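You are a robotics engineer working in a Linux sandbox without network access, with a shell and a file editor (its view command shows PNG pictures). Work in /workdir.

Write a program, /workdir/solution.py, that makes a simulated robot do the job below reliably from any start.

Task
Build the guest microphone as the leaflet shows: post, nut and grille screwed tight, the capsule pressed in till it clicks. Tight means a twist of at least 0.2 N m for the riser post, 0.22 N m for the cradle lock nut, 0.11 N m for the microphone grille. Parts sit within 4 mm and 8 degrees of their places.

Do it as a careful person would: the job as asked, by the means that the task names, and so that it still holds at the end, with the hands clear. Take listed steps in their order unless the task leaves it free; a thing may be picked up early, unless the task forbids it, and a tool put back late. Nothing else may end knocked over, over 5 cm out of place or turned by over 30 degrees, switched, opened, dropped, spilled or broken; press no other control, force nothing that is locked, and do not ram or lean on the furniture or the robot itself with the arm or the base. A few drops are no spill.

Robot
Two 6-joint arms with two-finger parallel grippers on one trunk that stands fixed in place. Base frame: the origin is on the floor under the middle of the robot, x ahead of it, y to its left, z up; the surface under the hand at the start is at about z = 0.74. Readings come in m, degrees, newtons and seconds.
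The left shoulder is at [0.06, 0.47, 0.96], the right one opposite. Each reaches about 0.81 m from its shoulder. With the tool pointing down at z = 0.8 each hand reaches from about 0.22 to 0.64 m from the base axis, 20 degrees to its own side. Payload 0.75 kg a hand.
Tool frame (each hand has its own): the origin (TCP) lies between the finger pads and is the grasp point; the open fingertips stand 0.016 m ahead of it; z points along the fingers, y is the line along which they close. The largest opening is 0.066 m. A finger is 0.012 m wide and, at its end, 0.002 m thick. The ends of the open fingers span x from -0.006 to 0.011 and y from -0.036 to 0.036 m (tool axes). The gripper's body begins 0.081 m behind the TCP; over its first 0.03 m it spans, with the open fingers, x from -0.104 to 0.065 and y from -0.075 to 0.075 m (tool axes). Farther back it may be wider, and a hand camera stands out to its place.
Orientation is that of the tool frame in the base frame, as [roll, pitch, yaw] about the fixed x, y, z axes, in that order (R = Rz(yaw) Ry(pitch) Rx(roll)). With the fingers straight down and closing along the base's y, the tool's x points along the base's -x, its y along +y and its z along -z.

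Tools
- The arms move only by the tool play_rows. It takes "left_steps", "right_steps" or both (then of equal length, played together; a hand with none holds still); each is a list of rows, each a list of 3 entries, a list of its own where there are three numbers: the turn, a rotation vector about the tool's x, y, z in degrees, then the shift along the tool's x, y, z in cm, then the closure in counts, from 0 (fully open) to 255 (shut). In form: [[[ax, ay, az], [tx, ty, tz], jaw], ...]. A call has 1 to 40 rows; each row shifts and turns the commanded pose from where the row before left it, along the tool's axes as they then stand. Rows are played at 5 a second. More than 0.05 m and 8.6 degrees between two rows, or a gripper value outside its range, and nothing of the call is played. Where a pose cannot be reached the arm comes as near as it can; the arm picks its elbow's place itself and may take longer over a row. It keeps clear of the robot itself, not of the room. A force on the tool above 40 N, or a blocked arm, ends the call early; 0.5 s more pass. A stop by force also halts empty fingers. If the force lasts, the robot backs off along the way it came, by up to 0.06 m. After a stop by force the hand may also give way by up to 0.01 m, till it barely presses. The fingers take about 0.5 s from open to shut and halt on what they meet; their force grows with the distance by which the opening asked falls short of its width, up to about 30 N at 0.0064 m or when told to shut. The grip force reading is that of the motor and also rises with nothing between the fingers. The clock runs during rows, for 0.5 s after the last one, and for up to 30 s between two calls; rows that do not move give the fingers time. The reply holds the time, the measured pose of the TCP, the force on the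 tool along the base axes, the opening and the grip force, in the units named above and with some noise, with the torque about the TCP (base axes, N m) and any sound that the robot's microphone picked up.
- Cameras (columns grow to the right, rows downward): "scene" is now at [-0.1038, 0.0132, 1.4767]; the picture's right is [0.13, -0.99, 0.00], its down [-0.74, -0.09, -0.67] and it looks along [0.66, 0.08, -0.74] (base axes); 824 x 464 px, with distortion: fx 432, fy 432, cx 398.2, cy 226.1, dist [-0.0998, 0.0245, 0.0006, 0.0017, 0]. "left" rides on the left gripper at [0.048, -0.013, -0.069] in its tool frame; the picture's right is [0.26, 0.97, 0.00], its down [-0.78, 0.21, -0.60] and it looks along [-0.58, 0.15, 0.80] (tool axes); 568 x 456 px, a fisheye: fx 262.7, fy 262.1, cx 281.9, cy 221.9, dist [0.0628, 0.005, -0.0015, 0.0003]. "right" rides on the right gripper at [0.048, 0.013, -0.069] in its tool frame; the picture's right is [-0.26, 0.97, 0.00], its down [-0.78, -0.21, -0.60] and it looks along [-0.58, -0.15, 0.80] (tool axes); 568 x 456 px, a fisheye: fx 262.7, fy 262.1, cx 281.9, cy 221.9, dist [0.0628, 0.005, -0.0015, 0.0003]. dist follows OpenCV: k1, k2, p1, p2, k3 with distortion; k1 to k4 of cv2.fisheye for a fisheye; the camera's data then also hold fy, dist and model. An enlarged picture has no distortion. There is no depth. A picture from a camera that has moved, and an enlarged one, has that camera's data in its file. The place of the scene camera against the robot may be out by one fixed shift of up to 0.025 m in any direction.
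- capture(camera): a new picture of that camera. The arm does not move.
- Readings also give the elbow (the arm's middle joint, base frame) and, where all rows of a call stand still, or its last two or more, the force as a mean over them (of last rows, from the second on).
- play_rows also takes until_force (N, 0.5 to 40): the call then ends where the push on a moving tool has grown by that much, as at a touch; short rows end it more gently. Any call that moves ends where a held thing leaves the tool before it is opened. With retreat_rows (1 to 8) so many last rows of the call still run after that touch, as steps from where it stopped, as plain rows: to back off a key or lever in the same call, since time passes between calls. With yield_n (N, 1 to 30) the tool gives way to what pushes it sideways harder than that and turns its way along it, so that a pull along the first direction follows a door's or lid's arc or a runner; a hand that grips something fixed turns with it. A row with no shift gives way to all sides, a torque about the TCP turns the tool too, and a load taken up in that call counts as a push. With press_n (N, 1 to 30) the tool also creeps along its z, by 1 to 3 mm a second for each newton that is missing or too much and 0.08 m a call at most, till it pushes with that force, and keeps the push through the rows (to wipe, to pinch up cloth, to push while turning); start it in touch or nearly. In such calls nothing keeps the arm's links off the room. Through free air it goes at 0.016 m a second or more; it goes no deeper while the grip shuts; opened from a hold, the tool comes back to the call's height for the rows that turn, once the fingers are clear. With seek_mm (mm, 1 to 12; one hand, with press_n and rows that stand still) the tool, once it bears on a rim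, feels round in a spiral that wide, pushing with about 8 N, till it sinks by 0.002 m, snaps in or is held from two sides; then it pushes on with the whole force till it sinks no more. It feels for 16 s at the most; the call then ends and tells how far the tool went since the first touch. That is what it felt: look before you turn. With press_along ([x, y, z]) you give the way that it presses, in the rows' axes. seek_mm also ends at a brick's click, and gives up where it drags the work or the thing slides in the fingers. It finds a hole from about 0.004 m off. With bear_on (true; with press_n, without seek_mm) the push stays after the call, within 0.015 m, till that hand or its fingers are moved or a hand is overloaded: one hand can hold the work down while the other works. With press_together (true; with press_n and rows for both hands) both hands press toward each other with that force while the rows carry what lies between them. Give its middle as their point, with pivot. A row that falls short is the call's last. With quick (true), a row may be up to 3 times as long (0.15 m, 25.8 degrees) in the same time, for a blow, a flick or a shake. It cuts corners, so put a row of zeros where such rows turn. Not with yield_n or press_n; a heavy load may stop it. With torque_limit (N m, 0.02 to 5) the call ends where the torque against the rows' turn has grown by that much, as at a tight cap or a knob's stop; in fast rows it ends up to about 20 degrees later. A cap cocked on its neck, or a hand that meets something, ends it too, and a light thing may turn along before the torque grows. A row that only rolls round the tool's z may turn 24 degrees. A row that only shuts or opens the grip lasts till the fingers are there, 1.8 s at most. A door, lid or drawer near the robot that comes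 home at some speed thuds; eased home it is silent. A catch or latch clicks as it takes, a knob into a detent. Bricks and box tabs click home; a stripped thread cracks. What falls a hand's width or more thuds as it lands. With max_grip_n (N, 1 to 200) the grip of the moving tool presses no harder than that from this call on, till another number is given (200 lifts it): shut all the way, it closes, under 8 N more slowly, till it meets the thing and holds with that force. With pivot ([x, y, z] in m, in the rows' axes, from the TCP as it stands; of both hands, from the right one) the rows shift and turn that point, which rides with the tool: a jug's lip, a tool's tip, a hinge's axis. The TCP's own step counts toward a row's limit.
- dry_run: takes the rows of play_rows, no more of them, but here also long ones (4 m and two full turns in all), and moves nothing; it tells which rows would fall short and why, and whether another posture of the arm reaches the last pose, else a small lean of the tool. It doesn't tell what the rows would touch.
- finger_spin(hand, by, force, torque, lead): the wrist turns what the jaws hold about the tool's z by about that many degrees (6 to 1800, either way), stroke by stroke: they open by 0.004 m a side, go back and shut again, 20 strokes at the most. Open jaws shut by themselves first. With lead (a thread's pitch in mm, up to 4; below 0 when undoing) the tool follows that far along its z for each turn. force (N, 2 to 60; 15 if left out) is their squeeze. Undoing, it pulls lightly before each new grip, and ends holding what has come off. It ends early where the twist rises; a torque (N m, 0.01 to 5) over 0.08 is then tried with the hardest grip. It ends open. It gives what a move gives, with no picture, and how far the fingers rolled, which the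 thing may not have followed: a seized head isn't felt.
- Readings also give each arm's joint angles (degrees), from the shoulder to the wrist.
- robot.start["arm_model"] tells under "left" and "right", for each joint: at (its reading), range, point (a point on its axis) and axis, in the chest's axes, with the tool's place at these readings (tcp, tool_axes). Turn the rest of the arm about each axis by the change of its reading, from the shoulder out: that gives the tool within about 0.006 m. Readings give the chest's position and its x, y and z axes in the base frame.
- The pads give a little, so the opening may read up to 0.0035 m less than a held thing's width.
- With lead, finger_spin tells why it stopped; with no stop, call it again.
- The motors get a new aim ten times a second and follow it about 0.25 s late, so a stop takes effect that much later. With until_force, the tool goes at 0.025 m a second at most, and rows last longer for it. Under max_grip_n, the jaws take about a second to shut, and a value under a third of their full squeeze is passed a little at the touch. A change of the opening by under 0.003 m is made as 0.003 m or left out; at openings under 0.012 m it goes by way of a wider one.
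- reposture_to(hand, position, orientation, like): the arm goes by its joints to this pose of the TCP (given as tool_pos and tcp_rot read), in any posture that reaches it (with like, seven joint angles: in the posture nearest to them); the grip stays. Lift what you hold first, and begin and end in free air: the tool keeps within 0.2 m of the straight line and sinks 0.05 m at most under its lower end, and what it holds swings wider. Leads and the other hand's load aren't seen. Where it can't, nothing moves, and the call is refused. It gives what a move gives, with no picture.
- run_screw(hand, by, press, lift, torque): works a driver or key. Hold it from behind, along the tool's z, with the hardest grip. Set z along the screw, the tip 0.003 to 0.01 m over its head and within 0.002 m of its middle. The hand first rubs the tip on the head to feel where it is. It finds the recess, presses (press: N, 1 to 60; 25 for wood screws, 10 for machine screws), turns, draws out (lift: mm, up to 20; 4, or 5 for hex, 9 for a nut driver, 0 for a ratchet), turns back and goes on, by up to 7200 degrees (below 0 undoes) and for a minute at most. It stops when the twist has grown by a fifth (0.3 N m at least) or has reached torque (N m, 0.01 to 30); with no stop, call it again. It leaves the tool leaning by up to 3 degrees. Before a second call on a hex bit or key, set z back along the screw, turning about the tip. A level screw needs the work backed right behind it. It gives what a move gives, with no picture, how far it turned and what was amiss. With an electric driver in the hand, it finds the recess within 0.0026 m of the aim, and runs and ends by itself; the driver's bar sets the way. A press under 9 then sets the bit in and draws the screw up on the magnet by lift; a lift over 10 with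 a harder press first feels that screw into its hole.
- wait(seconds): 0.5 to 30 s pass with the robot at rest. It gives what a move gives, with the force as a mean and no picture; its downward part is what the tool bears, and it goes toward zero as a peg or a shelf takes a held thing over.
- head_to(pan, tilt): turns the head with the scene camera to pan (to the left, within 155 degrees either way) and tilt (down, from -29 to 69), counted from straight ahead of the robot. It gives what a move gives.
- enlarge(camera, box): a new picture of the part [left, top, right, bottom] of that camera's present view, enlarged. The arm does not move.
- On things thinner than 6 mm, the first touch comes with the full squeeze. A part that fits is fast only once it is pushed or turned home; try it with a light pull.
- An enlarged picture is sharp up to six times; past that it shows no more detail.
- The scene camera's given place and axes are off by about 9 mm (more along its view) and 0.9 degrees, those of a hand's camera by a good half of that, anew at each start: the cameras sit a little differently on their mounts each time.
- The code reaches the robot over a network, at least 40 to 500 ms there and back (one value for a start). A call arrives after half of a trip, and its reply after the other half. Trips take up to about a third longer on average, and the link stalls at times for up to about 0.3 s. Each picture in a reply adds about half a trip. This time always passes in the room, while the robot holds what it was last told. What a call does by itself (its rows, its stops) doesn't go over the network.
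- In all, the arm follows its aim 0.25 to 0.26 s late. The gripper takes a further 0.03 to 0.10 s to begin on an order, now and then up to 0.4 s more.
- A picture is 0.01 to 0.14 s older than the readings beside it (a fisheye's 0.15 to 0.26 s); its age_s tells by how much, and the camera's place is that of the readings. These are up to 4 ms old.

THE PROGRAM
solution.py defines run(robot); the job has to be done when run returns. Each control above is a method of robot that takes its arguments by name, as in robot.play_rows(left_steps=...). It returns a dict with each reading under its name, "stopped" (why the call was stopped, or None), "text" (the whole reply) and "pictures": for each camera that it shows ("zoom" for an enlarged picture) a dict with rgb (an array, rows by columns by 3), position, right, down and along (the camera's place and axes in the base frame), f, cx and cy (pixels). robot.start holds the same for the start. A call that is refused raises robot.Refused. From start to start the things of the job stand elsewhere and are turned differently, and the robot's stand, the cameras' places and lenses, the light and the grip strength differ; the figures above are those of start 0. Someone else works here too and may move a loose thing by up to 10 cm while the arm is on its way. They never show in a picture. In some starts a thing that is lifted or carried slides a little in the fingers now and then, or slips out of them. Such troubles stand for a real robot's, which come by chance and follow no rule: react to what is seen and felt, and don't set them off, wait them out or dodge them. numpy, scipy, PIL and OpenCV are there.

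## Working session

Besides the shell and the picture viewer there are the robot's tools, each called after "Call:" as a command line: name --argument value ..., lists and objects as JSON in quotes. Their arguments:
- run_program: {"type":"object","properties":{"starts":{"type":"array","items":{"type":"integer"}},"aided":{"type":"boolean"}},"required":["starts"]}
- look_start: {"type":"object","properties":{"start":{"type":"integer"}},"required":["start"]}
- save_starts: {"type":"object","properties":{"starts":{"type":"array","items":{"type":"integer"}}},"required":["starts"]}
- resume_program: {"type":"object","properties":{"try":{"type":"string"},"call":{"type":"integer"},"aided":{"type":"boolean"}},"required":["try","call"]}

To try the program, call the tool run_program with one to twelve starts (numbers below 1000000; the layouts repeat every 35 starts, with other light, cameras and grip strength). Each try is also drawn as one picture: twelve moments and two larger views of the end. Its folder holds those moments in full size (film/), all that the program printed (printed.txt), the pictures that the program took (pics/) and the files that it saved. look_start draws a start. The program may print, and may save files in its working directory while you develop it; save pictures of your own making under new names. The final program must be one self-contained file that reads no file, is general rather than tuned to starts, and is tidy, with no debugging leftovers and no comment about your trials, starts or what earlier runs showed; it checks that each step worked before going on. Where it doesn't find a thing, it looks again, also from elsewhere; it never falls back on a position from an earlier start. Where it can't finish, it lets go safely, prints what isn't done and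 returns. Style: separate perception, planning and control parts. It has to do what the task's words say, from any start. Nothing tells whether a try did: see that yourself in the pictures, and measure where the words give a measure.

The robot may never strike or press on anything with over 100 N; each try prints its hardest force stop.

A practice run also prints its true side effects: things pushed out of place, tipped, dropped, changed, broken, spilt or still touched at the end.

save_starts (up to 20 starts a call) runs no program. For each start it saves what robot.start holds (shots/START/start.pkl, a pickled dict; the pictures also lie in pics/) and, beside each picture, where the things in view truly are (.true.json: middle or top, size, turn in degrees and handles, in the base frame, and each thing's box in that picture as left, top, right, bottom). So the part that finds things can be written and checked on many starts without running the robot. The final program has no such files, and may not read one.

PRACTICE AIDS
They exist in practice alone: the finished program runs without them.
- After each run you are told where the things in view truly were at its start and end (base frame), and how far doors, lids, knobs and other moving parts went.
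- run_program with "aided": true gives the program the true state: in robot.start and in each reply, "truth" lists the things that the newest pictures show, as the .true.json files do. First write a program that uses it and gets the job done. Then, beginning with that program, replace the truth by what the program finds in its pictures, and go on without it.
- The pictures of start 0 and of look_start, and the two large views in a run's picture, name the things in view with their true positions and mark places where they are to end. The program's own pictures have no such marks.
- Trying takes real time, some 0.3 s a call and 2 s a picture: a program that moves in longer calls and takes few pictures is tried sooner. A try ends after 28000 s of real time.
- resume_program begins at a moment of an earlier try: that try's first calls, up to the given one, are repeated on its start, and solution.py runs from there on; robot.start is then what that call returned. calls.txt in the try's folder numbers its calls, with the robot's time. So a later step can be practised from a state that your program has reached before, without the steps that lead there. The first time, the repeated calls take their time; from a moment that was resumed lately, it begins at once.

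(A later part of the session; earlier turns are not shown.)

```bash
cd /workdir/dev/src; cat h_paths.py i_grasps.py k_arm.py
```

```text
# =============================================================================
# Planning: clearance and paths
# =============================================================================

class Room:
    """The obstacles of one arm, as clouds of points."""

    def __init__(self, world, arm, bodies):
        self.world, self.arm = world, arm
        bodies = [body for body in bodies if body.name != "board"]
        self.clouds = [apply(body.pose, body.shape.cloud) for body in bodies]
        self.clouds = [cloud[cloud[:, 2] > min(BOARD_Z, cloud[:, 2].max()) - MM] for cloud in self.clouds]
        self.middles = np.array([body.middle for body in bodies])
        self.radii = np.array([body.shape.radius for body in bodies])

    def gap_to(self, shape, pose, enough):
        """The clearance of a shape from the things, the surfaces and the bounds of the work space."""
        corners = apply(pose, shape.corners)
        x, y, z = (corners - self.world["board"].place).T
        plate = np.maximum(corners[:, 0] - 0.19, corners[:, 2] - 0.87)
        clutter = np.maximum(np.maximum(y + 0.50, 0.02 - x), z - 0.08)
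        least = min(enough, (corners[:, 2] - self.world.ground(corners, 8 * MM)).min() + 1.5 * MM,
                    0.61 - y.max(), 0.27 - x.max(), plate.min(), clutter.min())
        local = inverse(pose)
        near = np.flatnonzero(shape.distance(apply(local, self.middles)) - self.radii < least)
        if len(near):
            least = min(least, shape.distance(apply(local, np.vstack([self.clouds[k] for k in near]))).min())
        return least

    def clearance(self, joints, gap, enough=0.03, load=None):
        """The least clearance of the arm, counting the bulky links as larger than they are."""
        forearm, pose = self.arm.model.links(joints)
        least = self.gap_to(PALMS[self.arm.hand], pose, enough + 4 * MM) - 4 * MM
        pieces = [(body.shape, body.pose, 0) for body in finger_bodies(pose, gap)] + [(FOREARM, forearm, 10 * MM)]
        if load is not None:
            pieces.append((load.shape, pose @ load.pose, 0))
        for shape, at, extra in pieces:
            if least > 0:
                least = self.gap_to(shape, at, least + extra) - extra
        return least

    def route(self, start, end, gap, load=None):
        """A path in the joints from start to end, over whatever stands between."""
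        wanted = 0.03
        ends = [max(self.clearance(joints, gap, wanted, load), 0) for joints in (start, end)]
        options = []
        for first, last in sorted(itertools.product((0, 5, 10, 16, 24, 34), repeat=2), key=sum):
            path = [start, start - [0, first, 0, 0, 0, 0], end - [0, last, 0, 0, 0, 0], end]
            worst = 0.0
            for joints in densely(path):
                place = self.arm.model.pose(joints)[:3, 3]
                need = min(wanted, *(0.8 * free + 0.3 * np.linalg.norm(place - self.arm.model.pose(at)[:3, 3])
                                     for free, at in zip(ends, (start, end))))
                worst = min(worst, self.clearance(joints, gap, need, load) - need)
                if worst < -wanted:
                    break
            if worst > -0.5 * MM:
                return path[1:]
            options.append((worst, path[1:]))
        worst, path = max(options, key=lambda option: option[0])
        if worst < -0.6 * wanted:
            raise Trouble(f"the {self.arm.hand} arm finds no clear way")
        return path


def densely(path):
    weights = np.array([1, 1, 1, 0.4, 0.5, 0.3])
    for a, b in zip(path, path[1:]):
        yield from np.linspace(a, b, int(abs((b - a) * weights).max() / 2) + 2)[1:]


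# =============================================================================
# Planning: grasps and regrasps
# =============================================================================

HOVER = 0.035
LEANS = range(-155, 156, 10)


class Grasp:
    """One way to hold a part at a stand: the hand's pose in the part's frame, its opening and its cost."""

    def __init__(self, stand, arm, grip, pose, opening, cost):
        self.stand, self.arm, self.grip, self.pose, self.opening, self.cost = stand, arm, grip, pose, opening, cost


class Stand:
    """A pose of a part, which the hand comes down to from rise above, and the grasps that it allows."""

    def __init__(self, rooms, name, pose, rise=HOVER, cost=0.0, final=False):
        self.rooms, self.name, self.pose, self.rise, self.cost, self.final = rooms, name, pose, rise, cost, final
        self.known = {}

    def grasp(self, hand, kind):
        """The cheapest grasp of a kind, or None."""
        if (hand, kind) not in self.known:
            self.known[hand, kind] = self.best_grasp(self.rooms[hand], *kind)
        return self.known[hand, kind]

    def best_grasp(self, room, grip, rank, lean, headings):
        if self.final and grip.makeshift:
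            return None
        options = []
        for heading in headings:
            pose = grasp_pose(grip, rank, lean, heading)
            hand = self.pose @ pose
            if hand[2, 2] < -0.15 and abs(hand[2, 1]) < 0.4:
                stops = reachable(room.arm, hand, self.rise)
                if stops:
                    margin = min(joint_margin(joints) for joints in stops)
                    options.append((6 / (margin + 2) + 6 * hand[2, 1] ** 2 + 0.15 * rank + 0.5 * grip.makeshift,
                                    stops, pose))
        best = None
        for cost, stops, pose in sorted(options, key=lambda option: option[0]):
            if best and best.cost < cost + 0.35:
                break
            for spare, extra in ((11 * MM, 0), (6 * MM, 1)):
                opening, clearance = min(grip.width + spare, FULL_GAP), 0.015
                for joints in stops:
                    if clearance > 2 * MM:
                        clearance = room.clearance(joints, opening, clearance)
                if clearance > 2 * MM:
                    total = cost + extra + 4 * MM / clearance
                    if not best or total < best.cost:
                        best = Grasp(self, room.arm, grip, pose, opening, total)
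                if clearance > 2 * MM or clearance < -3 * MM:
                    break
        return best


@cache
def grasp_pose(grip, rank, lean, heading):
    return leaning([grip.x, 0, grip.heights[rank]], heading, lean) @ make_pose(-GRIP_POINT)


def grasp_kinds(name):
    """The grasps of a part, grouped into those that its symmetry makes alike."""
    return [(grip, rank, lean, headings) for grip in GRIPS[name] for rank in range(len(grip.heights)) for lean in LEANS
            for headings in ([(each,) for each in grip.headings] if name == "cradle" else [grip.headings])]


def reachable(arm, pose, rise):
    """The joint angles at a pose and above it, if the arm can come straight down to it."""
    stops = []
    for share in (0, 1, 0.4):
        stops.append(arm.model.joints(shifted(pose, share * rise * UP)))
        if joint_margin(stops[-1]) < 2 or abs(stops[-1] - stops[0]).max() > 50:
            return None
    return stops


def free_spots(world, name, hand, count):
    """Places on the board with room about them, at an easy reach of a hand."""
    grid = twist_grid((0, 0.11, 0.015), (1, 0.35, 0.015))[:, :3] + world["board"].place
    cloud = np.vstack([apply(body.pose, body.shape.cloud[::3]) for body in world.others("board", name)])
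    room = cKDTree(cloud[:, :2]).query(grid[:, :2])[0] - SHAPES[name].radius
    reach = np.linalg.norm((grid - shoulder(hand))[:, :2], axis=1)
    scores = np.where(room > 8 * MM, 1 + np.minimum(room, 0.05) / 0.05 - ((reach - 0.43) / 0.2) ** 2, 0)
    return grid[best_apart(scores, grid, 0.07, count)]


def side_stands(world, rooms, name):
    """Stands at which a part may be set down to take it anew."""
    stands = []
    for hand in SIDES:
        for spot in free_spots(world, name, hand, 2):
            for rest in resting_poses(name):
                upright, lying = rest[2, 2] > 0.99, abs(rest[2, 2]) < 0.5
                yaws = range(0, 360, 60) if lying or name == "cradle" else (0, 45) if name == "flag" else (0,)
                for yaw in yaws if upright or lying else ():
                    pose = make_pose(spot, rot_z(azimuth(spot - shoulder(hand)) + yaw)) @ rest
                    stands.append(Stand({hand: rooms[hand]} if lying else rooms, name, pose, cost=2.0 + 0.5 * lying))
    return stands


def plan_move(start, goals, sides):
    """The first move of the cheapest way from a stand to one of the goals: the grasps at its two ends."""
    kinds, order = grasp_kinds(start.name), itertools.count()
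    queue, done = [(0.0, next(order), 0.0, start, None, None)], set()
    while queue:
        _, _, spent, stand, target, first = heapq.heappop(queue)
        if target is None:
            if stand.final:
                return first
            if stand not in done:
                done.add(stand)
                for target in (*goals, *sides):
                    ahead = spent + target.cost + (1 if target.final else 2.5)
                    heapq.heappush(queue, (ahead, next(order), spent, stand, target, first))
        elif target not in done:
            move = cheapest_move(stand, target, kinds)
            if move:
                spent += move[0].cost + move[1].cost + target.cost
                heapq.heappush(queue, (spent + 1.5 * (not target.final), next(order), spent, target, None, first or move))
    return None


def cheapest_move(source, target, kinds):
    """The cheapest grasp that two stands share, as it is at each."""
    lead = target if target.final else source
    best, least = None, np.inf
    options = [(lead.grasp(hand, kind), hand, kind) for hand in SIDES if hand in source.rooms and hand in target.rooms
               for kind in kinds]
    for grasp, hand, kind in sorted((option for option in options if option[0]), key=lambda option: option[0].cost):
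        if grasp.cost + 0.7 > least:
            break
        move = source.grasp(hand, kind), target.grasp(hand, kind)
        if all(move) and move[0].cost + move[1].cost < least:
            best, least = move, move[0].cost + move[1].cost
    return best


# =============================================================================
# Control: one arm
# =============================================================================

class Trouble(Exception):
    """A step has not worked."""


class Arm:
    """Moves a hand to true poses, against the friction and the sag of its joints.

    A joint comes to rest short of its aim by a slowly changing bias, plus its
    play on the side that it last came from.
    """

    PLAY = np.array([0.08, 0.6, 0.18, 0.08, 0.1, 0.08])
    STIFFNESS = np.array([43, 280, 227, 10.4, 37, 10.4])
    REVERSAL = np.array([0.05, 0.12, 0.08, 0.2, 0.12, 0.2])

    def __init__(self, robot, hand):
        self.robot, self.hand, self.model = robot, hand, Calibration(hand)
        self.read(robot.start)
        self.aim, self.bias, self.side = self.joints.copy(), np.zeros(6), np.zeros(6)
        self.jaw, self.held, self.in_hand = 0, None, None

    def read(self, reply):
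        rotation = Rotation.from_euler("xyz", reply[self.hand + "_tcp_rot"], degrees=True).as_matrix()
        self.tool = make_pose(reply[self.hand + "_tool_pos"], rotation)
        self.joints = tool_joints(self.hand, self.tool)
        self.gap, self.squeeze = reply[self.hand + "_finger_gap"], reply[self.hand + "_finger_force"]
        self.force, self.moment = np.array(reply[self.hand + "_ft_force"]), np.array(reply[self.hand + "_moment"])

    @property
    def pose(self):
        return self.model.pose(self.joints)

    def play(self, aims, rest=1, **options):
        """Plays one row for each aim of the joints, then some rows at rest."""
        aims = [*aims, *[aims[-1] if len(aims) else self.aim] * rest]
        rows, last = [], self.aim
        for aim in aims:
            count = int(np.ceil(self.stride(last, aim) / 1.1 + 1e-6))
            for share in np.arange(count):
                before, after = (last + (aim - last) * (share + k) / count for k in (0, 1))
                step = inverse(tool_pose(self.hand, before)) @ tool_pose(self.hand, after)
                rows.append(([vec_of(step[:3, :3]).tolist(), (100 * step[:3, 3]).tolist(), self.jaw], after))
            last = aim
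        for first in range(0, len(rows), 40):
            steps, reached = zip(*rows[first:first + 40])
            reply = self.robot.play_rows(**{self.hand + "_steps": list(steps)}, **options)
            self.read(reply)
            self.aim = reached[-1]
            if reply["stopped"] or "out of reach" in reply["text"]:
                self.aim, self.bias, self.side = self.joints.copy(), np.zeros(6), np.zeros(6)
                raise Trouble(f"the {self.hand} arm was stopped: {reply['stopped'] or 'out of reach'}")
        return reply

    def stride(self, before, after):
        """The size of a step of the joints, in rows at full speed."""
        twist = twist_between(tool_pose(self.hand, before), tool_pose(self.hand, after))
        return max(np.linalg.norm(twist[:3]) / 0.04, np.linalg.norm(twist[3:]) / 7.5, abs(after - before).max() / 12)

    def follow(self, path, speed=1.0, learn=1.0, rest=1, push=0.0, **options):
        """Goes along a path of joint angles, easing in and out.

        learn is the share of the miss at the end that is put down to bias. push
        is added to the aims, for pressing on something.
        """
        path = np.array([self.joints, *path])
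        path = np.vstack([np.linspace(a, b, int(abs(b - a).max() / 5) + 2)[:-1] for a, b in zip(path, path[1:])]
                         + [path[-1]])
        along = np.cumsum([0] + [self.stride(a, b) + 1e-9 for a, b in zip(path, path[1:])])
        count = int(np.ceil(along[-1] / speed + 1))
        ramp = np.minimum(np.minimum(np.arange(count), np.arange(count)[::-1]) + 1, 2.5)
        marks = np.cumsum(ramp) / ramp.sum() * along[-1]
        aims, last = [], self.joints
        for joints in np.array([np.interp(marks, along, column) for column in path.T]).T:
            self.side = np.clip(self.side + (joints - last) / self.REVERSAL, -1, 1)
            aims.append(joints + self.bias + self.PLAY * self.side + push)
            last = joints
        reply = self.play(aims, rest, **options)
        self.bias = self.bias + learn * (path[-1] - self.joints)
        return reply

    def effort(self, force, torque=(0, 0, 0), point=None):
        """By how much the aims must lead the joints for the hand to exert a force at a point, and a torque."""
        pose = self.pose
        point = pose[:3, 3] if point is None else point
        twists = np.array([twist_between(pose, self.model.pose(self.joints + step)) for step in 0.01 * np.eye(6)])
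        turns = twists[:, 3:] / 0.01
        shifts = np.degrees(twists[:, :3] / 0.01) + np.cross(turns, point - pose[:3, 3])
        return np.degrees((shifts @ force + turns @ torque) / self.STIFFNESS)

    def line(self, start, end):
        """The joint angles along a straight move of the hand."""
        twist = twist_between(start, end)
        count = int(max(np.linalg.norm(twist[:3]) / 0.01, np.linalg.norm(twist[3:]) / 3)) + 1
        return [self.model.joints(nudged(start, twist * (k + 1) / count)) for k in range(count)]

    def glide(self, pose, speed=0.4, **options):
        return self.follow(self.line(self.pose, pose), speed, **options)

    def miss(self, pose, point=(0, 0, 0)):
        """How far a point of the hand lies off from where the pose has it: sideways, and in height."""
        off = apply(self.pose, point) - apply(pose, point)
        return np.hypot(off[0], off[1]), off[2]

    def settle(self, pose, sideways=0.5 * MM, height=1.0 * MM, point=(0, 0, 0), tries=8):
        """Corrects the hand till it stands at the pose. Tells whether it does."""
        for _ in range(tries):
            off, above = self.miss(pose, point)
            if off < sideways and abs(above) < height:
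                return True
            self.glide(pose, learn=0.6)
        return False

    def open(self, gap=FULL_GAP, rest=3):
        self.jaw = int(np.clip(255 * (1 - gap / FULL_GAP), 0, 255))
        if rest:
            self.play([], rest)

    def shut(self, force=200):
        self.jaw = 255
        self.play([], 5, max_grip_n=force)

    def bodies(self):
        """The hand and the forearm, as they stand."""
        forearm, pose = self.model.links(self.joints)
        return [*finger_bodies(pose, self.gap), Body("palm", PALMS[self.hand], pose), Body("forearm", FOREARM, forearm)]
```

```bash
cd /workdir/dev; cat ex.py hx.py dv.py; cat ../solution.py; cat ../runs/009_start1/solution.py
```

```text
from hx import *
globals().update({k:v for k,v in M.__dict__.items() if not k.startswith('__')})
def room_of(S,arm,*skip):
    other=[b for a in S.arms.values() if a is not arm for b in a.bodies()]
    return Room(S.world,arm,[b for b in S.world.others(*skip) if b is not arm.held]+other)
def travel(S,arm,pose):
    load=Body('load',arm.held.shape,arm.in_hand) if arm.held else None
    path=room_of(S,arm).route(arm.joints,arm.model.joints(pose),arm.gap,load)
    arm.follow(path,rest=2); p('travel',arm.hand,path[-1].round(0),'miss',tw(pose,arm.pose))
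SEAT=dict(washer=(0,23.5,44),post=(0,32.5,44),cradle=(0,88.5,113.5),nut=(0,99.5,113.5),bush=(-56,90.5,106.5),barrel=(-56,61.5,115.5),flag=(-56,123.5,179.5),ring=(-56,155.5,179.5),capsule=(-56,170.7,179.5),grille=(-56,169.8,199.7),windscreen=(-56,174,217))
def seat(S,n):
    W=S.world
    if SEAT[n][0]:
        yaw=azimuth(W['cradle'].pose[:3,0]); xy=W['barrel'].middle if 'barrel' in W.built else W['bush'].middle if 'bush' in W.built else apply(W['cradle'].pose,[.056,0,0])
        return make_pose([xy[0],xy[1],.75+SEAT[n][1]*MM],rot_z(yaw))
    return make_pose(S.world['foot'].place+np.array([0,SEAT[n][0],SEAT[n][1]])*MM,rot_z(-90))
def rise(n): return (SEAT[n][2]-SEAT[n][1])*MM+.012
def sync(a):
    if a.held: a.held.pose=a.pose@a.in_hand
def look(S,a,body=None,dev=None,tag='look',reach=.003):
    sync(a); v=S.from_hand(a); e=v.mount.pose; q=S.locate(a,v); p('locate',round(q,2),tw(e,v.mount.pose))
    if body is not None:
        if body is a.held: v.mount.pose=a.pose@a.model.camera; sync(a)
        b0=body.pose; blk=a.bodies()[:2]+S.world.others('board',body.name)
        fit([v],[body],blk,{body:dev if dev is not None else spread(2,3)},reach); q=quality([v],[body],blk)
        if q<.55:
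            b1=body.pose; body.pose=b0; q2=search([v],[body],blk,body,spread([6,6,.5 if body is not a.held else 4],[3,3,6]))
            if q2>q: q=q2
            else: body.pose=b1
        p('  ',body.name,round(q,2),mm(body.place-b0[:3,3]),'tilt',round(angle_between(body.axis,b0[:3,2]),1))
        if body is a.held: a.in_hand=inverse(a.pose)@body.pose
    shot(tag,[v],list(S.world.bodies.values())+a.bodies()[:2],[],1.5); return v
def plan(S,n,goals=None,sides=True):
    t=time.time(); W=S.world; rooms={h:room_of(S,a,n) for h,a in S.arms.items()}
    start=Stand({h:room_of(S,a) for h,a in S.arms.items()},n,W[n].pose)
    goals=[Stand(rooms,n,P,rise(n),c,True) for P,c in goals or [(seat(S,n),0)]]
    g,h=plan_move(start,goals,side_stands(W,rooms,n) if sides else [])
    T=h.stand.pose@h.pose
    p('plan',n,g.arm.hand,round(time.time()-t,1),'final',h.stand.final,mm(h.stand.pose[:3,3]),h.stand.pose[:3,2],'cost',round(g.cost,1),round(h.cost,1),'lean',round(angle_between(g.pose[:3,2],-UP)),'cam',round(T[2,0],1),'at',mm(apply(g.pose,GRIP_POINT)),g.arm.model.joints(T).round(0))
    return g,h
def pick(S,a,n,g,force=200):
    b=S.world[n]; a.open(g.opening,0); a.gap=g.opening
    travel(S,a,shifted(b.pose@g.pose,HOVER*UP)); look(S,a,b,spread([2,2,.2],[.1,.1,3] if b.axis[2]>.99 else 2),'pre'+n)
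    T=b.pose@g.pose; a.glide(shifted(T,.012*UP),learn=.8); a.glide(shifted(T,.004*UP),learn=.6); ok=a.settle(shifted(T,.0003*UP),1*MM,1*MM,GRIP_POINT); p('at',ok,tw(T,a.pose))
    a.shut(force); p('gap',a.gap,a.squeeze,tw(T,a.pose)); a.held=b; a.in_hand=inverse(a.pose)@b.pose
    a.glide(shifted(T,HOVER*UP),rest=2); look(S,a,b,None,'held'+n); p('gap',a.gap,'in hand',tw(inverse(g.pose),a.in_hand))
def hand_for(a,goal,g):
    """hand pose that puts the held part's axis on the goal's, near the planned hand pose"""
    T=goal@g.pose; P=T@a.in_hand
    if a.held.name in('cradle','flag'): return goal@g.pose@(inverse(g.pose)@make_pose((0,0,0),rot_z(np.round(azimuth((g.pose@a.in_hand)[:3,0])/90)*90)))@inverse(a.in_hand)
    T=turned(T,rot_between(P[:3,2],goal[:3,2]),P[:3,3]); return shifted(T,goal[:3,3]-P[:3,3])
def state(a,goal,tag=''):
    sync(a); P=a.pose@a.in_hand
    p(tag,'part',mm(P[:3,3]-goal[:3,3]),'tilt',round(angle_between(P[:3,2],goal[:3,2]),1),'F',a.force,a.gap)
def hover(S,a,n,g,st):
    top=rise(n)-.012 if st.final else 0; goal=st.pose
    travel(S,a,shifted(hand_for(a,goal,g),(top+.02)*UP)); a.glide(shifted(hand_for(a,goal,g),(top+.009)*UP),learn=.7,rest=2)
    look(S,a,a.held,spread(1.5,2),'hover'+n); T=hand_for(a,goal,g)
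    ok=a.settle(shifted(T,(top+.004)*UP),.6*MM,1.5*MM,a.in_hand[:3,3]); state(a,goal,f'hover {ok}'); return T,top
def descend(a,T,goal,z0,z1,step=.003,limit=5):
    z=z0
    for i in range(40):
        z=max(z-(step if z<.012 or i<4 else 2*step),z1); a.glide(shifted(T,z*UP),learn=.5); (z<.004 or a.force[2]>3) and state(a,goal,f'to {z*1e3:.1f}')
        d=(a.pose@a.in_hand)[2,3]-goal[2,3]-z
        if a.force[2]>limit or z<=z1 and d<.0005: break
def release(S,a,g,back=.04):
    sync(a); a.bias=a.bias0.copy(); a.follow([a.joints],learn=0); a.open(g.opening); a.held=None
    T=a.pose; a.glide(shifted(T,.015*UP-T[:3,2]*back),rest=2)
def carry(S,n,force=200,goals=None,sides=True):
    g,h=plan(S,n,goals,sides); a=g.arm; pick(S,a,n,g,force); T,top=hover(S,a,n,h,h.stand); a.bias0=a.bias.copy()
    descend(a,T,h.stand.pose,top+.004,-.004); return a,h
def turn(S,a,n,by,goal,down=2.,steps=1,speed=.7):
    """turn the held part about the goal's axis, pressing lightly"""
    for k in range(steps):
        P=a.pose@a.in_hand; T=shifted(a.pose,(goal[:3,3]-P[:3,3])*[1,1,0]); T=turned(T,rot_between(P[:3,2],UP),P[:3,3])
        m=max(1,int(abs(by)/steps/4)); path=[a.model.joints(turned(T,rot_z(by/steps*(i+1)/m),goal[:3,3])) for i in range(m)]
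        if min(joint_margin(q) for q in path)<0: p('limit'); return False
        a.bias=a.bias0.copy(); a.follow(path,speed,learn=0,push=a.effort(-down*UP,point=P[:3,3]),rest=2)
        state(a,goal,f'turn yaw {azimuth((a.pose@a.in_hand)[:3,0]):.1f}')
    return True
def tru(R,S,n): p('truth',n,mm(np.array(R.truth[n]['centre'])-np.array(R.truth['foot']['centre'])*[1,1,0]-[0,0,.75]),'mid',mm(SHAPES[n].middle),R.truth[n]['yaw'],R.truth[n]['tilt'])

def stroke_range(S,a,n,goal,h,lean,gap,step=5):
    """headings at which the hand can hold the part on its axis"""
    room=room_of(S,a,n); ok=[]
    c=azimuth(goal[:3,3]-shoulder(a.hand))
    for roll in (0,180):
        l=[]
        for d in range(-120,121,step):
            T=leaning(goal[:3,3]+h*UP,c+d,lean,roll)@make_pose(-GRIP_POINT); q=a.model.joints(T)
            l.append((d,joint_margin(q)>2 and room.clearance(q,gap,.01)>.003,q))
        best=[];cur=[]
        for d,o,q in l:
            if o and (not cur or abs(q-cur[-1][1]).max()<30): cur.append((d,q))
            else: cur=[(d,q)] if o else []
            if len(cur)>len(best): best=list(cur)
        ok.append((best[0][0],best[-1][0]) if best else None)
    return ok
def orbit(goal,h,heading,lean): return leaning(goal[:3,3]+h*UP,heading,lean)@make_pose(-GRIP_POINT)
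def axial(a,goal): return (a.moment+np.cross(a.pose[:3,3]-goal[:3,3],a.force))[2]
def tyaw(R,n): t=R.truth[n]; return t['yaw'],t['tilt'],round(t['centre'][2]*1e3-750)
def stroke(R,S,a,n,goal,h,lean,h0,h1,force,width,parts=1,down=0.,log=True):
    c=azimuth(goal[:3,3]-shoulder(a.hand)); cur=azimuth(a.pose[:3,2])-c
    def path(x,y): return [a.model.joints(orbit(goal,h,c+d,lean)) for d in np.linspace(x,y,int(abs(x-y)/5)+2)[1:]]
    a.follow(path(cur,h0),1.,learn=.7); T=orbit(goal,h,c+h0,lean); ok=a.settle(T,1*MM,1.5*MM,GRIP_POINT,3)
    m0=axial(a,goal); a.shut(force); out=[f'{m0:.2f} gap {a.gap*1e3:.1f} {a.squeeze} {tyaw(R,n)}']
    for i in range(parts):
        a.follow(path(h0+(h1-h0)*i/parts,h0+(h1-h0)*(i+1)/parts),.8,learn=0,push=a.effort(-down*UP),rest=2)
        T=orbit(goal,h,c+h0+(h1-h0)*(i+1)/parts,lean); e=tw(T,a.pose)
        out.append(f'| {axial(a,goal):.2f} Mt {a.moment@a.pose[:3,2]:.2f} F{a.force} e{e[:3].round(1)} {e[5]:.1f} {tyaw(R,n)}')
    a.open(width+.01); p('stroke',*out,'->',tyaw(R,n),f'{axial(a,goal):.2f}',R.last['time_s'])
"""dev harness: logging proxy, checkpoints, truth stub"""
import sys,os,glob,pickle,time,io,numpy as np,cv2,traceback
os.environ['OPENBLAS_NUM_THREADS']='1'
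import dv
from dv import M,SHORT,draw,grid
sys.modules['M']=M
np.set_printoptions(precision=2,suppress=True,linewidth=220)
F=None
def p(*a):
    global F
    if F is None: F=open('dbg.txt','w')
    print(*a,file=F,flush=True)
def extra(r): return [l for l in r['text'].split('\n') if l and not l.startswith(('time_s','left_','right_','chest','head pan','left joints','right joints','truth'))]
class Proxy:
    def __init__(s,robot): s.robot=robot; s.start=robot.start; s.Refused=robot.Refused; s.n=0; s.last=robot.start; s.truth={}; s.note(robot.start); s.log=[]
    def note(s,r):
        for t in r.get('truth') or []:
            if t['name'] in SHORT: s.truth[SHORT[t['name']]]=t
        if 'time_s' in r: s.last=r
    def __getattr__(s,n):
        def f(**k):
            r=getattr(s.robot,n)(**k); s.n+=1; s.note(r); s.r=r
            if n not in('capture','enlarge') and extra(r): p('   #',s.n,n,extra(r))
            return r
        return f
class Pk(pickle.Pickler):
    def persistent_id(s,o):
        if isinstance(o,Proxy): return ('robot',)
        if isinstance(o,M.Shape):
            for n,v in M.SHAPES.items():
                if v is o: return ('shape',n)
        if isinstance(o,M.Grip):
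            for n,v in M.GRIPS.items():
                if o in v: return ('grip',n,v.index(o))
def checkpoint(R,state,label):
    r=R.wait(seconds=0.5)
    with open(f'ck_{R.n}_{r["time_s"]:.1f}.pkl','wb') as f: Pk(f).dump((R.n,r['left_tool_pos'],r['right_tool_pos'],state))
    p('== checkpoint',label,'call',R.n,'t',r['time_s']); print('ck',label,R.n)
def restore(R):
    t=R.start['time_s']
    if t<1: return None
    class U(pickle.Unpickler):
        def persistent_load(s,i): return R if i[0]=='robot' else M.SHAPES[i[1]] if i[0]=='shape' else M.GRIPS[i[1]][min(i[2],len(M.GRIPS[i[1]])-1)]
    c=[]
    for f in glob.glob('/workdir/runs/*/ck_*.pkl'):
        if abs(float(f[:-4].split('_')[-1])-t)<30:
            n,l,r,state=U(open(f,'rb')).load(); d=np.linalg.norm(np.r_[l,r]-np.r_[R.start['left_tool_pos'],R.start['right_tool_pos']])
            c.append((d*1e3+abs(float(f[:-4].split('_')[-1])-t),f,n,state))
    d,f,R.n,state=min(c,key=lambda c:c[0]); p('restored',f,d); return state
K=[0]
def shot(name,views,bodies,blockers=(),scale=1):
    K[0]+=1; cv2.imwrite(f'o{K[0]:03d}_{name}.jpg',grid([draw(v,bodies,blockers,scale) for v in views],3),[1,88])
def mm(v): return np.round(np.asarray(v)*1e3,1)
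def tw(a,b): return M.twist_between(a,b)*[1e3,1e3,1e3,1,1,1]
def truth_parts(R,S):
    """dev stub for the survey"""
    W=S.world; T=R.truth; off=(W['board'].place-np.array(R.board))*[1,1,0]
    for n,t in T.items():
        if n in M.FIXTURES: continue
        Rz=M.rot_z(t['yaw']); W.put(n,M.make_pose(np.array(t['centre'])+off-Rz@M.SHAPES[n].middle,Rz))
    for b in W.loose():
        t=T[b.name]; c=np.array(t['centre'])+off; v=S.from_head(c,.07); res=[]
        for yaw in range(0,360,20) if t['tilt']>0 else [t['yaw']]:
            Rr=M.rot_z(yaw)@M.rot_y(t['tilt']); b.pose=M.make_pose(c-Rr@b.shape.middle,Rr)
            M.fit([v],[b],W.others(b.name,'board'),{b:M.spread([2,2,.2],[10,10,10] if t['tilt'] else [.1,.1,2])},.004); res.append((M.quality([v],[b],W.others(b.name,'board')),b.pose))
        q,b.pose=max(res,key=lambda r:r[0]); p(b.name,round(q,2),mm(b.middle-c))
def force_restore(R,pat):
    class U(pickle.Unpickler):
        def persistent_load(s,i): return R if i[0]=='robot' else M.SHAPES[i[1]] if i[0]=='shape' else M.GRIPS[i[1]][min(i[2],len(M.GRIPS[i[1]])-1)]
    n,l,r,S=U(open(glob.glob('/workdir/runs/'+pat)[0],'rb')).load()
    for a in S.arms.values():
        j=a.joints; a.read(R.start)
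        if abs(j-a.joints).max()>.3: a.aim=a.joints+a.bias
    return S
import types,glob,os,pickle,numpy as np,cv2
D=os.path.dirname(os.path.abspath(__file__))
def source(): return ''.join(open(f).read() for f in sorted(glob.glob(D+'/src/*.py')))
def load():
    m=types.ModuleType('M')
    for f in sorted(glob.glob(D+'/src/*.py')): exec(compile(open(f).read(),f,'exec'),m.__dict__)
    return m
M=load()
SHORT={'red damping washer':'washer','grey shock cradle':'cradle','red cradle bush':'bush','microphone barrel':'barrel','teal station flag':'flag','yellow marker ring':'ring','foam windscreen':'windscreen','riser post':'post','cradle lock nut':'nut','microphone capsule':'capsule','microphone grille':'grille','beige parts board':'board','cast microphone foot':'foot'}
def draw(view,bodies,blockers=(),scale=1,spacing=5):
    im=cv2.resize(view.rgb[:,:,::-1].copy(),None,fx=scale,fy=scale,interpolation=cv2.INTER_CUBIC)
    o=M.Outline(view,list(bodies),list(blockers),spacing); s=o.support()
    for p,q in zip(o.pixels,s):
        cv2.circle(im,tuple(int(round(v)) for v in ((p+.5)*scale-.5)*8),8,(0,int(255*q),int(255*(1-q))) if q>.3 else (255,0,255),-1,cv2.LINE_AA,3)
    return im
def grid(l,n,name=None,f=1):
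    h=max(i.shape[0] for i in l); w=max(i.shape[1] for i in l)
    l=[np.pad(i,((0,h-i.shape[0]),(0,w-i.shape[1]),(0,0))) for i in l]
    l=l+[l[0]*0]*(-len(l)%n); g=np.vstack([np.hstack(l[i:i+n]) for i in range(0,len(l),n)])
    if f!=1: g=cv2.resize(g,None,fx=f,fy=f,interpolation=cv2.INTER_AREA)
    if name: cv2.imwrite(D+'/v/'+name+'.png',g)
    return g
def truth0(s):
    import json; T={}
    for c in ['left','right','scene']:
        for t in json.load(open(f'{D}/../shots/{s}/pics/000_{c}.true.json'))['things']:
            if t['name'] in SHORT: T[SHORT[t['name']]]=t
    return T
import sys; sys.path.insert(0,'/workdir/dev')
from ex import *
import ex
def park(S,a): travel(S,a,leaning([.30,.42*SIDES[a.hand],1.07],0,0))
def run(robot):
    R=Proxy(robot); S=restore(R); W=S.world; R.n=534
    for n in ('bush','barrel','flag','ring','capsule'):
        for i in range(3):
            goals=[(turned(seat(S,n),rot_z(0),seat(S,n)[:3,3]),0)]
            a,h=carry(S,n,12 if n in('bush','ring','flag') else 200,goals)
            if h.stand.final and n=='capsule': break
            release(S,a,h); look(S,a,W[n],tag='after'); tru(R,S,n); p(mm(W[n].place-h.stand.pose[:3,3]))
            if h.stand.final: break
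        if n=='capsule': S.h=h.pose,h.opening,a.hand
        else: W.built.append(n); park(S,a)
        checkpoint(R,S,n)
import sys; sys.path.insert(0,'/workdir/dev')
from hx import *
globals().update({k:v for k,v in M.__dict__.items() if not k.startswith('__')})
def travel(S,arm,pose):
    other=[b for a in S.arms.values() if a is not arm for b in a.bodies()]
    room=Room(S.world,arm,[b for b in S.world.bodies.values() if b is not arm.held]+other)
    t=time.time(); path=room.route(arm.joints,arm.model.joints(pose),arm.gap); t=time.time()-t
    arm.follow(path,rest=2); p('travel',arm.hand,path[-1].round(0),'plan',round(t,2),'miss',tw(pose,arm.pose),'bias',arm.bias)
def run(robot):
    R=Proxy(robot); R.board=R.truth['board']['centre']
    arms={h:Arm(R,h) for h in SIDES}; S=Sight(R,arms)
    for h,a in arms.items(): a.follow([a.model.joints(leaning([.30,.42*SIDES[h],1.07],0,0))])
    R.head_to(pan=0,tilt=50); R.wait(seconds=.5)
    p('board',S.find_board()); W=S.world
    vs=[S.from_head(W['board'].place+[0,y,0],.16) for y in (-.22,.2)]
    fit(vs+[S.overview],W.firm(),[],{S.head:spread(10,1)},.003)
    truth_parts(R,S)
    B=W['board'].place
    for h,a in arms.items():
        s=SIDES[h]
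        for i,(pos,da,lean,roll) in enumerate((([.40,.20,.95],0,0,0),([.47,.10,.94],0,30,0),([.38,.26,.94],0,0,70),([.45,.08,.95],-30,40,0),([.50,.18,.95],30,35,0),([.42,.16,.95],0,10,-60))):
            pos=np.array(pos)*[1,s,1]
            travel(S,a,leaning(pos,azimuth(pos-shoulder(h))+da*s,lean,roll))
            if i==0: p('camera',S.find_camera(a),mm(a.model.camera[:3,3]))
            v=S.from_hand(a); e=v.mount.pose; t=time.time(); q=S.locate(a,v); p('locate',round(q,2),tw(e,v.mount.pose),'res',tw(a.pose@a.model.camera,v.mount.pose),round(time.time()-t,1))
            shot('cal',[v],list(W.bodies.values()),S.riders(a,v.mount))
        p(a.model.errors*np.r_[[1]*6,1e3,1e3,1e3,1,1,1,1e3,1e3,1e3,1,1,1])
        for pos,lean in (([.5,.02,.93],45),([.40,.25,.93],10)):
            pos=np.array(pos)*[1,s,1]; T=leaning(pos,azimuth(pos-shoulder(h)),lean); travel(S,a,shifted(T,[0,0,.035]))
            for d in ([0,0,0],[.002,-.001,0],[0,.0005,-.003],[0,0,-.006],[0,0,.004]):
                out=[]
                for k in range(5 if d[2]>=0 else 2):
                    a.glide(shifted(T,d),learn=.8); out.append(mm(a.pose[:3,3]-T[:3,3]-d))
                p('fine',d,*out)
        travel(S,a,leaning([.30,.42*s,1.07],0,0))
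    checkpoint(R,S,'calibrated')
```

```bash
cd /workdir/runs/029_start1; ls; cat dbg.txt | head -120; cat /workdir/shots/1/pics/000_scene.true.json | head -c 5000
```

```text
calls.txt
ck_564_1095.7.pkl
ck_590_1136.6.pkl
ck_620_1182.9.pkl
dbg.txt
film
film.png
o001_prebush.jpg
o002_heldbush.jpg
o003_hoverbush.jpg
o004_after.jpg
o005_prebarrel.jpg
o006_heldbarrel.jpg
o007_hoverbarrel.jpg
o008_after.jpg
o009_preflag.jpg
o010_heldflag.jpg
o011_hoverflag.jpg
o012_after.jpg
pics
printed.txt
solution.py
restored /workdir/runs/028_start1/ck_17_1049.6.pkl 0.33166247903550766
plan bush left 0.9 final True [484.  -67.6 840.5] [0. 0. 1.] cost 1.0 1.2 lean 55 cam -0.8 at [ 0.   0.  21.5] [-42.  50.  63. -63.  32.  76.]
travel left [ -3.  39. 100. -89.  44. 125.] miss [ 8.38  7.24 17.35  0.41 -3.41  0.55]
locate 0.65 [-0.16  0.33  0.61  0.11  0.09  0.12]
   bush 0.81 [-0.4  0.2  0.4] tilt 0.0
at True [ 0.25  0.22 -0.58  0.1   0.05 -0.08]
gap 0.0298 6.4 [ 0.84  0.21  1.32 -0.16 -0.46  0.31]
locate 0.68 [-0.54 -0.26  0.53  0.1   0.04  0.1 ]
   bush 0.53 [ 2.8 -7.4 -0.3] tilt 1.4
gap 0.0274 in hand [-2.83 -2.38  6.97  0.91 -0.72 -0.81]
travel left [-42.  46.  64. -57.  34.  70.] miss [-8.08 -6.03 -4.58  0.44  0.8  -0.5 ]
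locate 0.67 [ 0.84 -0.16  0.07 -0.09 -0.02 -0.19]
   bush 0.58 [ 6.6  3.1 -4.9] tilt 5.0
hover True part [ 0.3 -0.3 20.1] tilt 0.2 F [ 3.1 -2.4 -0.8] 0.0271
to 8.0 part [ 1.  -2.1 16. ] tilt 0.7 F [-3.5  3.5  6.4] 0.0271
locate 0.63 [-0.05 -0.2   0.68  0.06 -0.   -0.07]
   bush 0.4 [-0.3  3.9 -0.2] tilt 3.1
truth bush [ -8. -57. 112.] mid [ 0.   0.  12.5] -36.0 24
[ 0.7  1.9 15.8]
travel left [-10. -19. 107.  -2.  92. -13.] miss [-7.54 -2.76 14.07 -0.03 -1.15 -0.01]
== checkpoint bush call 564 t 1095.7
plan barrel right 1.5 final True [484.6 -66.3 811.5] [0. 0. 1.] cost 0.9 0.5 lean 75 cam 1.0 at [ 0.  0. 88.] [ 27.  37.  97. 106.  52.  47.]
travel right [ 23.  34. 111. 123.  51.  31.] miss [-4.1   7.19 -4.52  0.2   0.58  1.56]
locate 0.61 [0.27 0.48 0.22 0.07 0.06 0.09]
   barrel 0.74 [ 0. -0.  0.] tilt 0.0
at True [ 0.38  0.17  0.27  0.03 -0.13 -0.04]
gap 0.031 33.2 [ 0.37  0.27  0.37 -0.   -0.2   0.07]
locate 0.58 [ 0.31  0.04  0.09 -0.04 -0.01  0.04]
   barrel 0.8 [-0.  -0.4  0.4] tilt 0.1
gap 0.031 in hand [-0.19 -0.39 -0.84  0.   -0.12  0.28]
travel right [27. 28. 96. 99. 50. 59.] miss [-2.64 -0.78 -0.16 -0.21 -0.02  0.36]
locate 0.66 [ 0.15 -0.54 -0.28  0.04 -0.14  0.03]
   barrel 0.81 [-0.3  0.2  0.1] tilt 0.2
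hover True part [-0.2 -0.2 57. ] tilt 0.1 F [ 0.3  0.9 -1.5] 0.031
to 49.0 part [ 1.6  0.4 54. ] tilt 0.6 F [ 0.3 -0.3  4.1] 0.031
to 46.0 part [ 1.6  0.7 53.7] tilt 0.8 F [-1.2 -2.1  6.9] 0.031
locate 0.51 [-0.34 -0.08 -0.42  0.12  0.02 -0.12]
   barrel 0.39 [  3.1 -21.8  -0.2] tilt 8.3
truth barrel [ -8. -54. 120.] mid [ 0.  0. 59.] -77.0 0
[  4.6 -21.1  53.5]
travel right [ 10. -20. 108.   0.  90.  12.] miss [-1.95 -1.52  1.47  0.95 -0.95  0.17]
== checkpoint barrel call 590 t 1136.6
plan flag right 0.2 final True [488.6 -96.5 873.5] [0. 0. 1.] cost 1.0 0.6 lean 45 cam -0.7 at [ 0.  0. 18.] [ 29.  31.  88.  55.  42. -85.]
travel right [ 65.  30. 112. -54.  59. 137.] miss [-0.69  4.24  0.38 -0.65 -1.    0.21]
locate 0.75 [-0.65 -0.13  0.33  0.01 -0.   -0.01]
   flag 0.94 [ 0.2 -0.  -0.1] tilt 0.0
at True [-0.42 -0.82 -0.5  -0.02 -0.14 -0.02]
gap 0.0494 9.7 [-0.44  0.37 -0.43  0.21  0.07  0.15]
locate 0.65 [-0.32 -0.3  -0.26  0.03 -0.08  0.11]
   flag 0.88 [0.1 0.1 0.4] tilt 0.2
gap 0.0494 in hand [-1.02 -0.04 -0.12  0.17 -0.02  0.16]
travel right [ 29.  25.  82.  46.  50. -73.] miss [-3.8  -1.52  1.02  0.17 -0.36  0.61]
locate 0.43 [ 0.22 -0.25  0.34  0.05 -0.06  0.04]
   flag 0.9 [ 0.   0.1 -0. ] tilt 0.2
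hover False part [ 1.  -0.8 60.5] tilt 0.3 F [0.9 0.4 0.6] 0.0494
to 51.0 part [ 0.4  2.  55.5] tilt 0.7 F [-0.5 -0.4  3.4] 0.0494
to 48.0 part [ 1.   1.6 54.3] tilt 0.7 F [ 0.  -1.2  6.9] 0.0494
   # 616 play_rows ['heard: thud']
locate 0.41 [ 0.72 -0.58 -0.18  0.08  0.03  0.06]
   flag 0.32 [  0.2 -12.9  -0. ] tilt 3.3
truth flag [ -38. -216.   16.] mid [ 0.  0. 16.] 0.0 0
[  1.2 -11.2  54.3]
travel right [ 10. -20. 108.   0.  90.  12.] miss [-1.43 -0.65  2.29  0.66 -1.35 -0.2 ]
== checkpoint flag call 620 t 1182.9
{"time_s": 0.0, "things": [{"name": "red damping washer", "centre": [0.437, 0.155, 0.754], "size": [0.034, 0.034, 0.009], "yaw": -72.0, "tilt": 0, "foot_top_z": [0.75, 0.759], "box": [361, 259, 376, 273]}, {"name": "grey shock cradle", "centre": [0.385, 0.301, 0.759], "size": [0.149, 0.045, 0.018], "yaw": -90.0, "tilt": 0, "foot_top_z": [0.75, 0.768], "box": [271, 266, 334, 290]}, {"name": "red cradle bush", "centre": [0.575, 0.292, 0.762], "size": [0.043, 0.043, 0.025], "yaw": -12.0, "tilt": 0, "foot_top_z": [0.75, 0.775], "box": [318, 208, 334, 224]}, {"name": "microphone barrel", "centre": [0.505, -0.136, 0.809], "size": [0.037, 0.037, 0.118], "yaw": -90.0, "tilt": 0, "foot_top_z": [0.75, 0.868], "box": [488, 220, 507, 261]}, {"name": "teal station flag", "centre": [0.351, -0.199, 0.766], "size": [0.05, 0.05, 0.032], "yaw": 57.0, "tilt": 0, "foot_top_z": [0.75, 0.782], "box": [509, 295, 545, 331]}, {"name": "yellow marker ring", "centre": [0.358, -0.409, 0.755], "size": [0.04, 0.04, 0.011], "yaw": -116.0, "tilt": 0, "foot_top_z": [0.75, 0.761], "box": [612, 312, 635, 332]}, {"name": "foam windscreen", "centre": [0.644, 0.12, 0.772], "size": [0.058, 0.058, 0.052], "yaw": -108.0, "tilt": 14, "foot_top_z": [0.738, 0.806], "box": [384, 192, 407, 216]}, {"name":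 "riser post", "centre": [0.573, 0.202, 0.761], "size": [0.022, 0.022, 0.081], "yaw": -12.0, "tilt": 90, "foot_top_z": [0.747, 0.775], "box": [345, 213, 376, 226]}, {"name": "cradle lock nut", "centre": [0.453, 0.212, 0.756], "size": [0.026, 0.026, 0.013], "yaw": -151.0, "tilt": 0, "foot_top_z": [0.75, 0.763], "box": [341, 252, 352, 263]}, {"name": "microphone capsule", "centre": [0.396, -0.055, 0.762], "size": [0.023, 0.023, 0.029], "yaw": -3.0, "tilt": 90, "foot_top_z": [0.748, 0.775], "box": [452, 283, 467, 295]}, {"name": "microphone grille", "centre": [0.481, -0.363, 0.774], "size": [0.042, 0.042, 0.047], "yaw": -2.0, "tilt": 0, "foot_top_z": [0.75, 0.797], "box": [581, 258, 605, 282]}, {"name": "beige parts board", "centre": [0.465, -0.015, 0.76], "size": [0.8, 0.32, 0.04], "yaw": -90.0, "tilt": 0, "foot_top_z": [0.74, 0.78], "box": [256, 205, 633, 350]}, {"name": "cast microphone foot", "centre": [0.505, -0.015, 0.772], "size": [0.15, 0.15, 0.044], "yaw": -90.0, "tilt": 0, "foot_top_z": [0.75, 0.794], "box": [412, 226, 475, 277]}]}
```

View /workdir/start0/pics/000_scene.png

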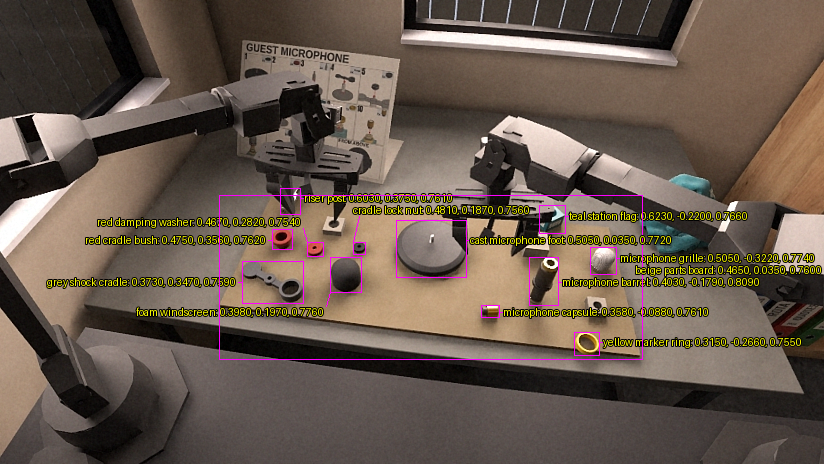

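```bash
cd /workdir/runs/029_start1; python3 -c "
import cv2,numpy as np,glob
fs=sorted(glob.glob('o00[1-4]*.jpg'))
ims=[cv2.imread(f)[:, :852] for f in fs]
cv2.imwrite('/workdir/dev/v/a.png',np.vstack([np.hstack(ims[:2]),np.hstack(ims[2:])]))
print(ims[0].shape)
"; tail -30 printed.txt
```

```text
(684, 852, 3)
ck bush 564
ck barrel 590
ck flag 620
Traceback (most recent call last):
  File "solution.py", line 10, in run
    a,h=carry(S,n,12 if n in('bush','ring','flag') else 200,goals)
        ~~~~~^^^^^^^^^^^^^^^^^^^^^^^^^^^^^^^^^^^^^^^^^^^^^^^^^^^^^
  File "/workdir/dev/ex.py", line 70, in carry
    g,h=plan(S,n,goals,sides); a=g.arm; pick(S,a,n,g,force); T,top=hover(S,a,n,h,h.stand); a.bias0=a.bias.copy()
        ~~~~^^^^^^^^^^^^^^^^^
  File "/workdir/dev/ex.py", line 37, in plan
    g,h=plan_move(start,goals,side_stands(W,rooms,n) if sides else [])
    ^^^
TypeError: cannot unpack non-iterable NoneType object
```

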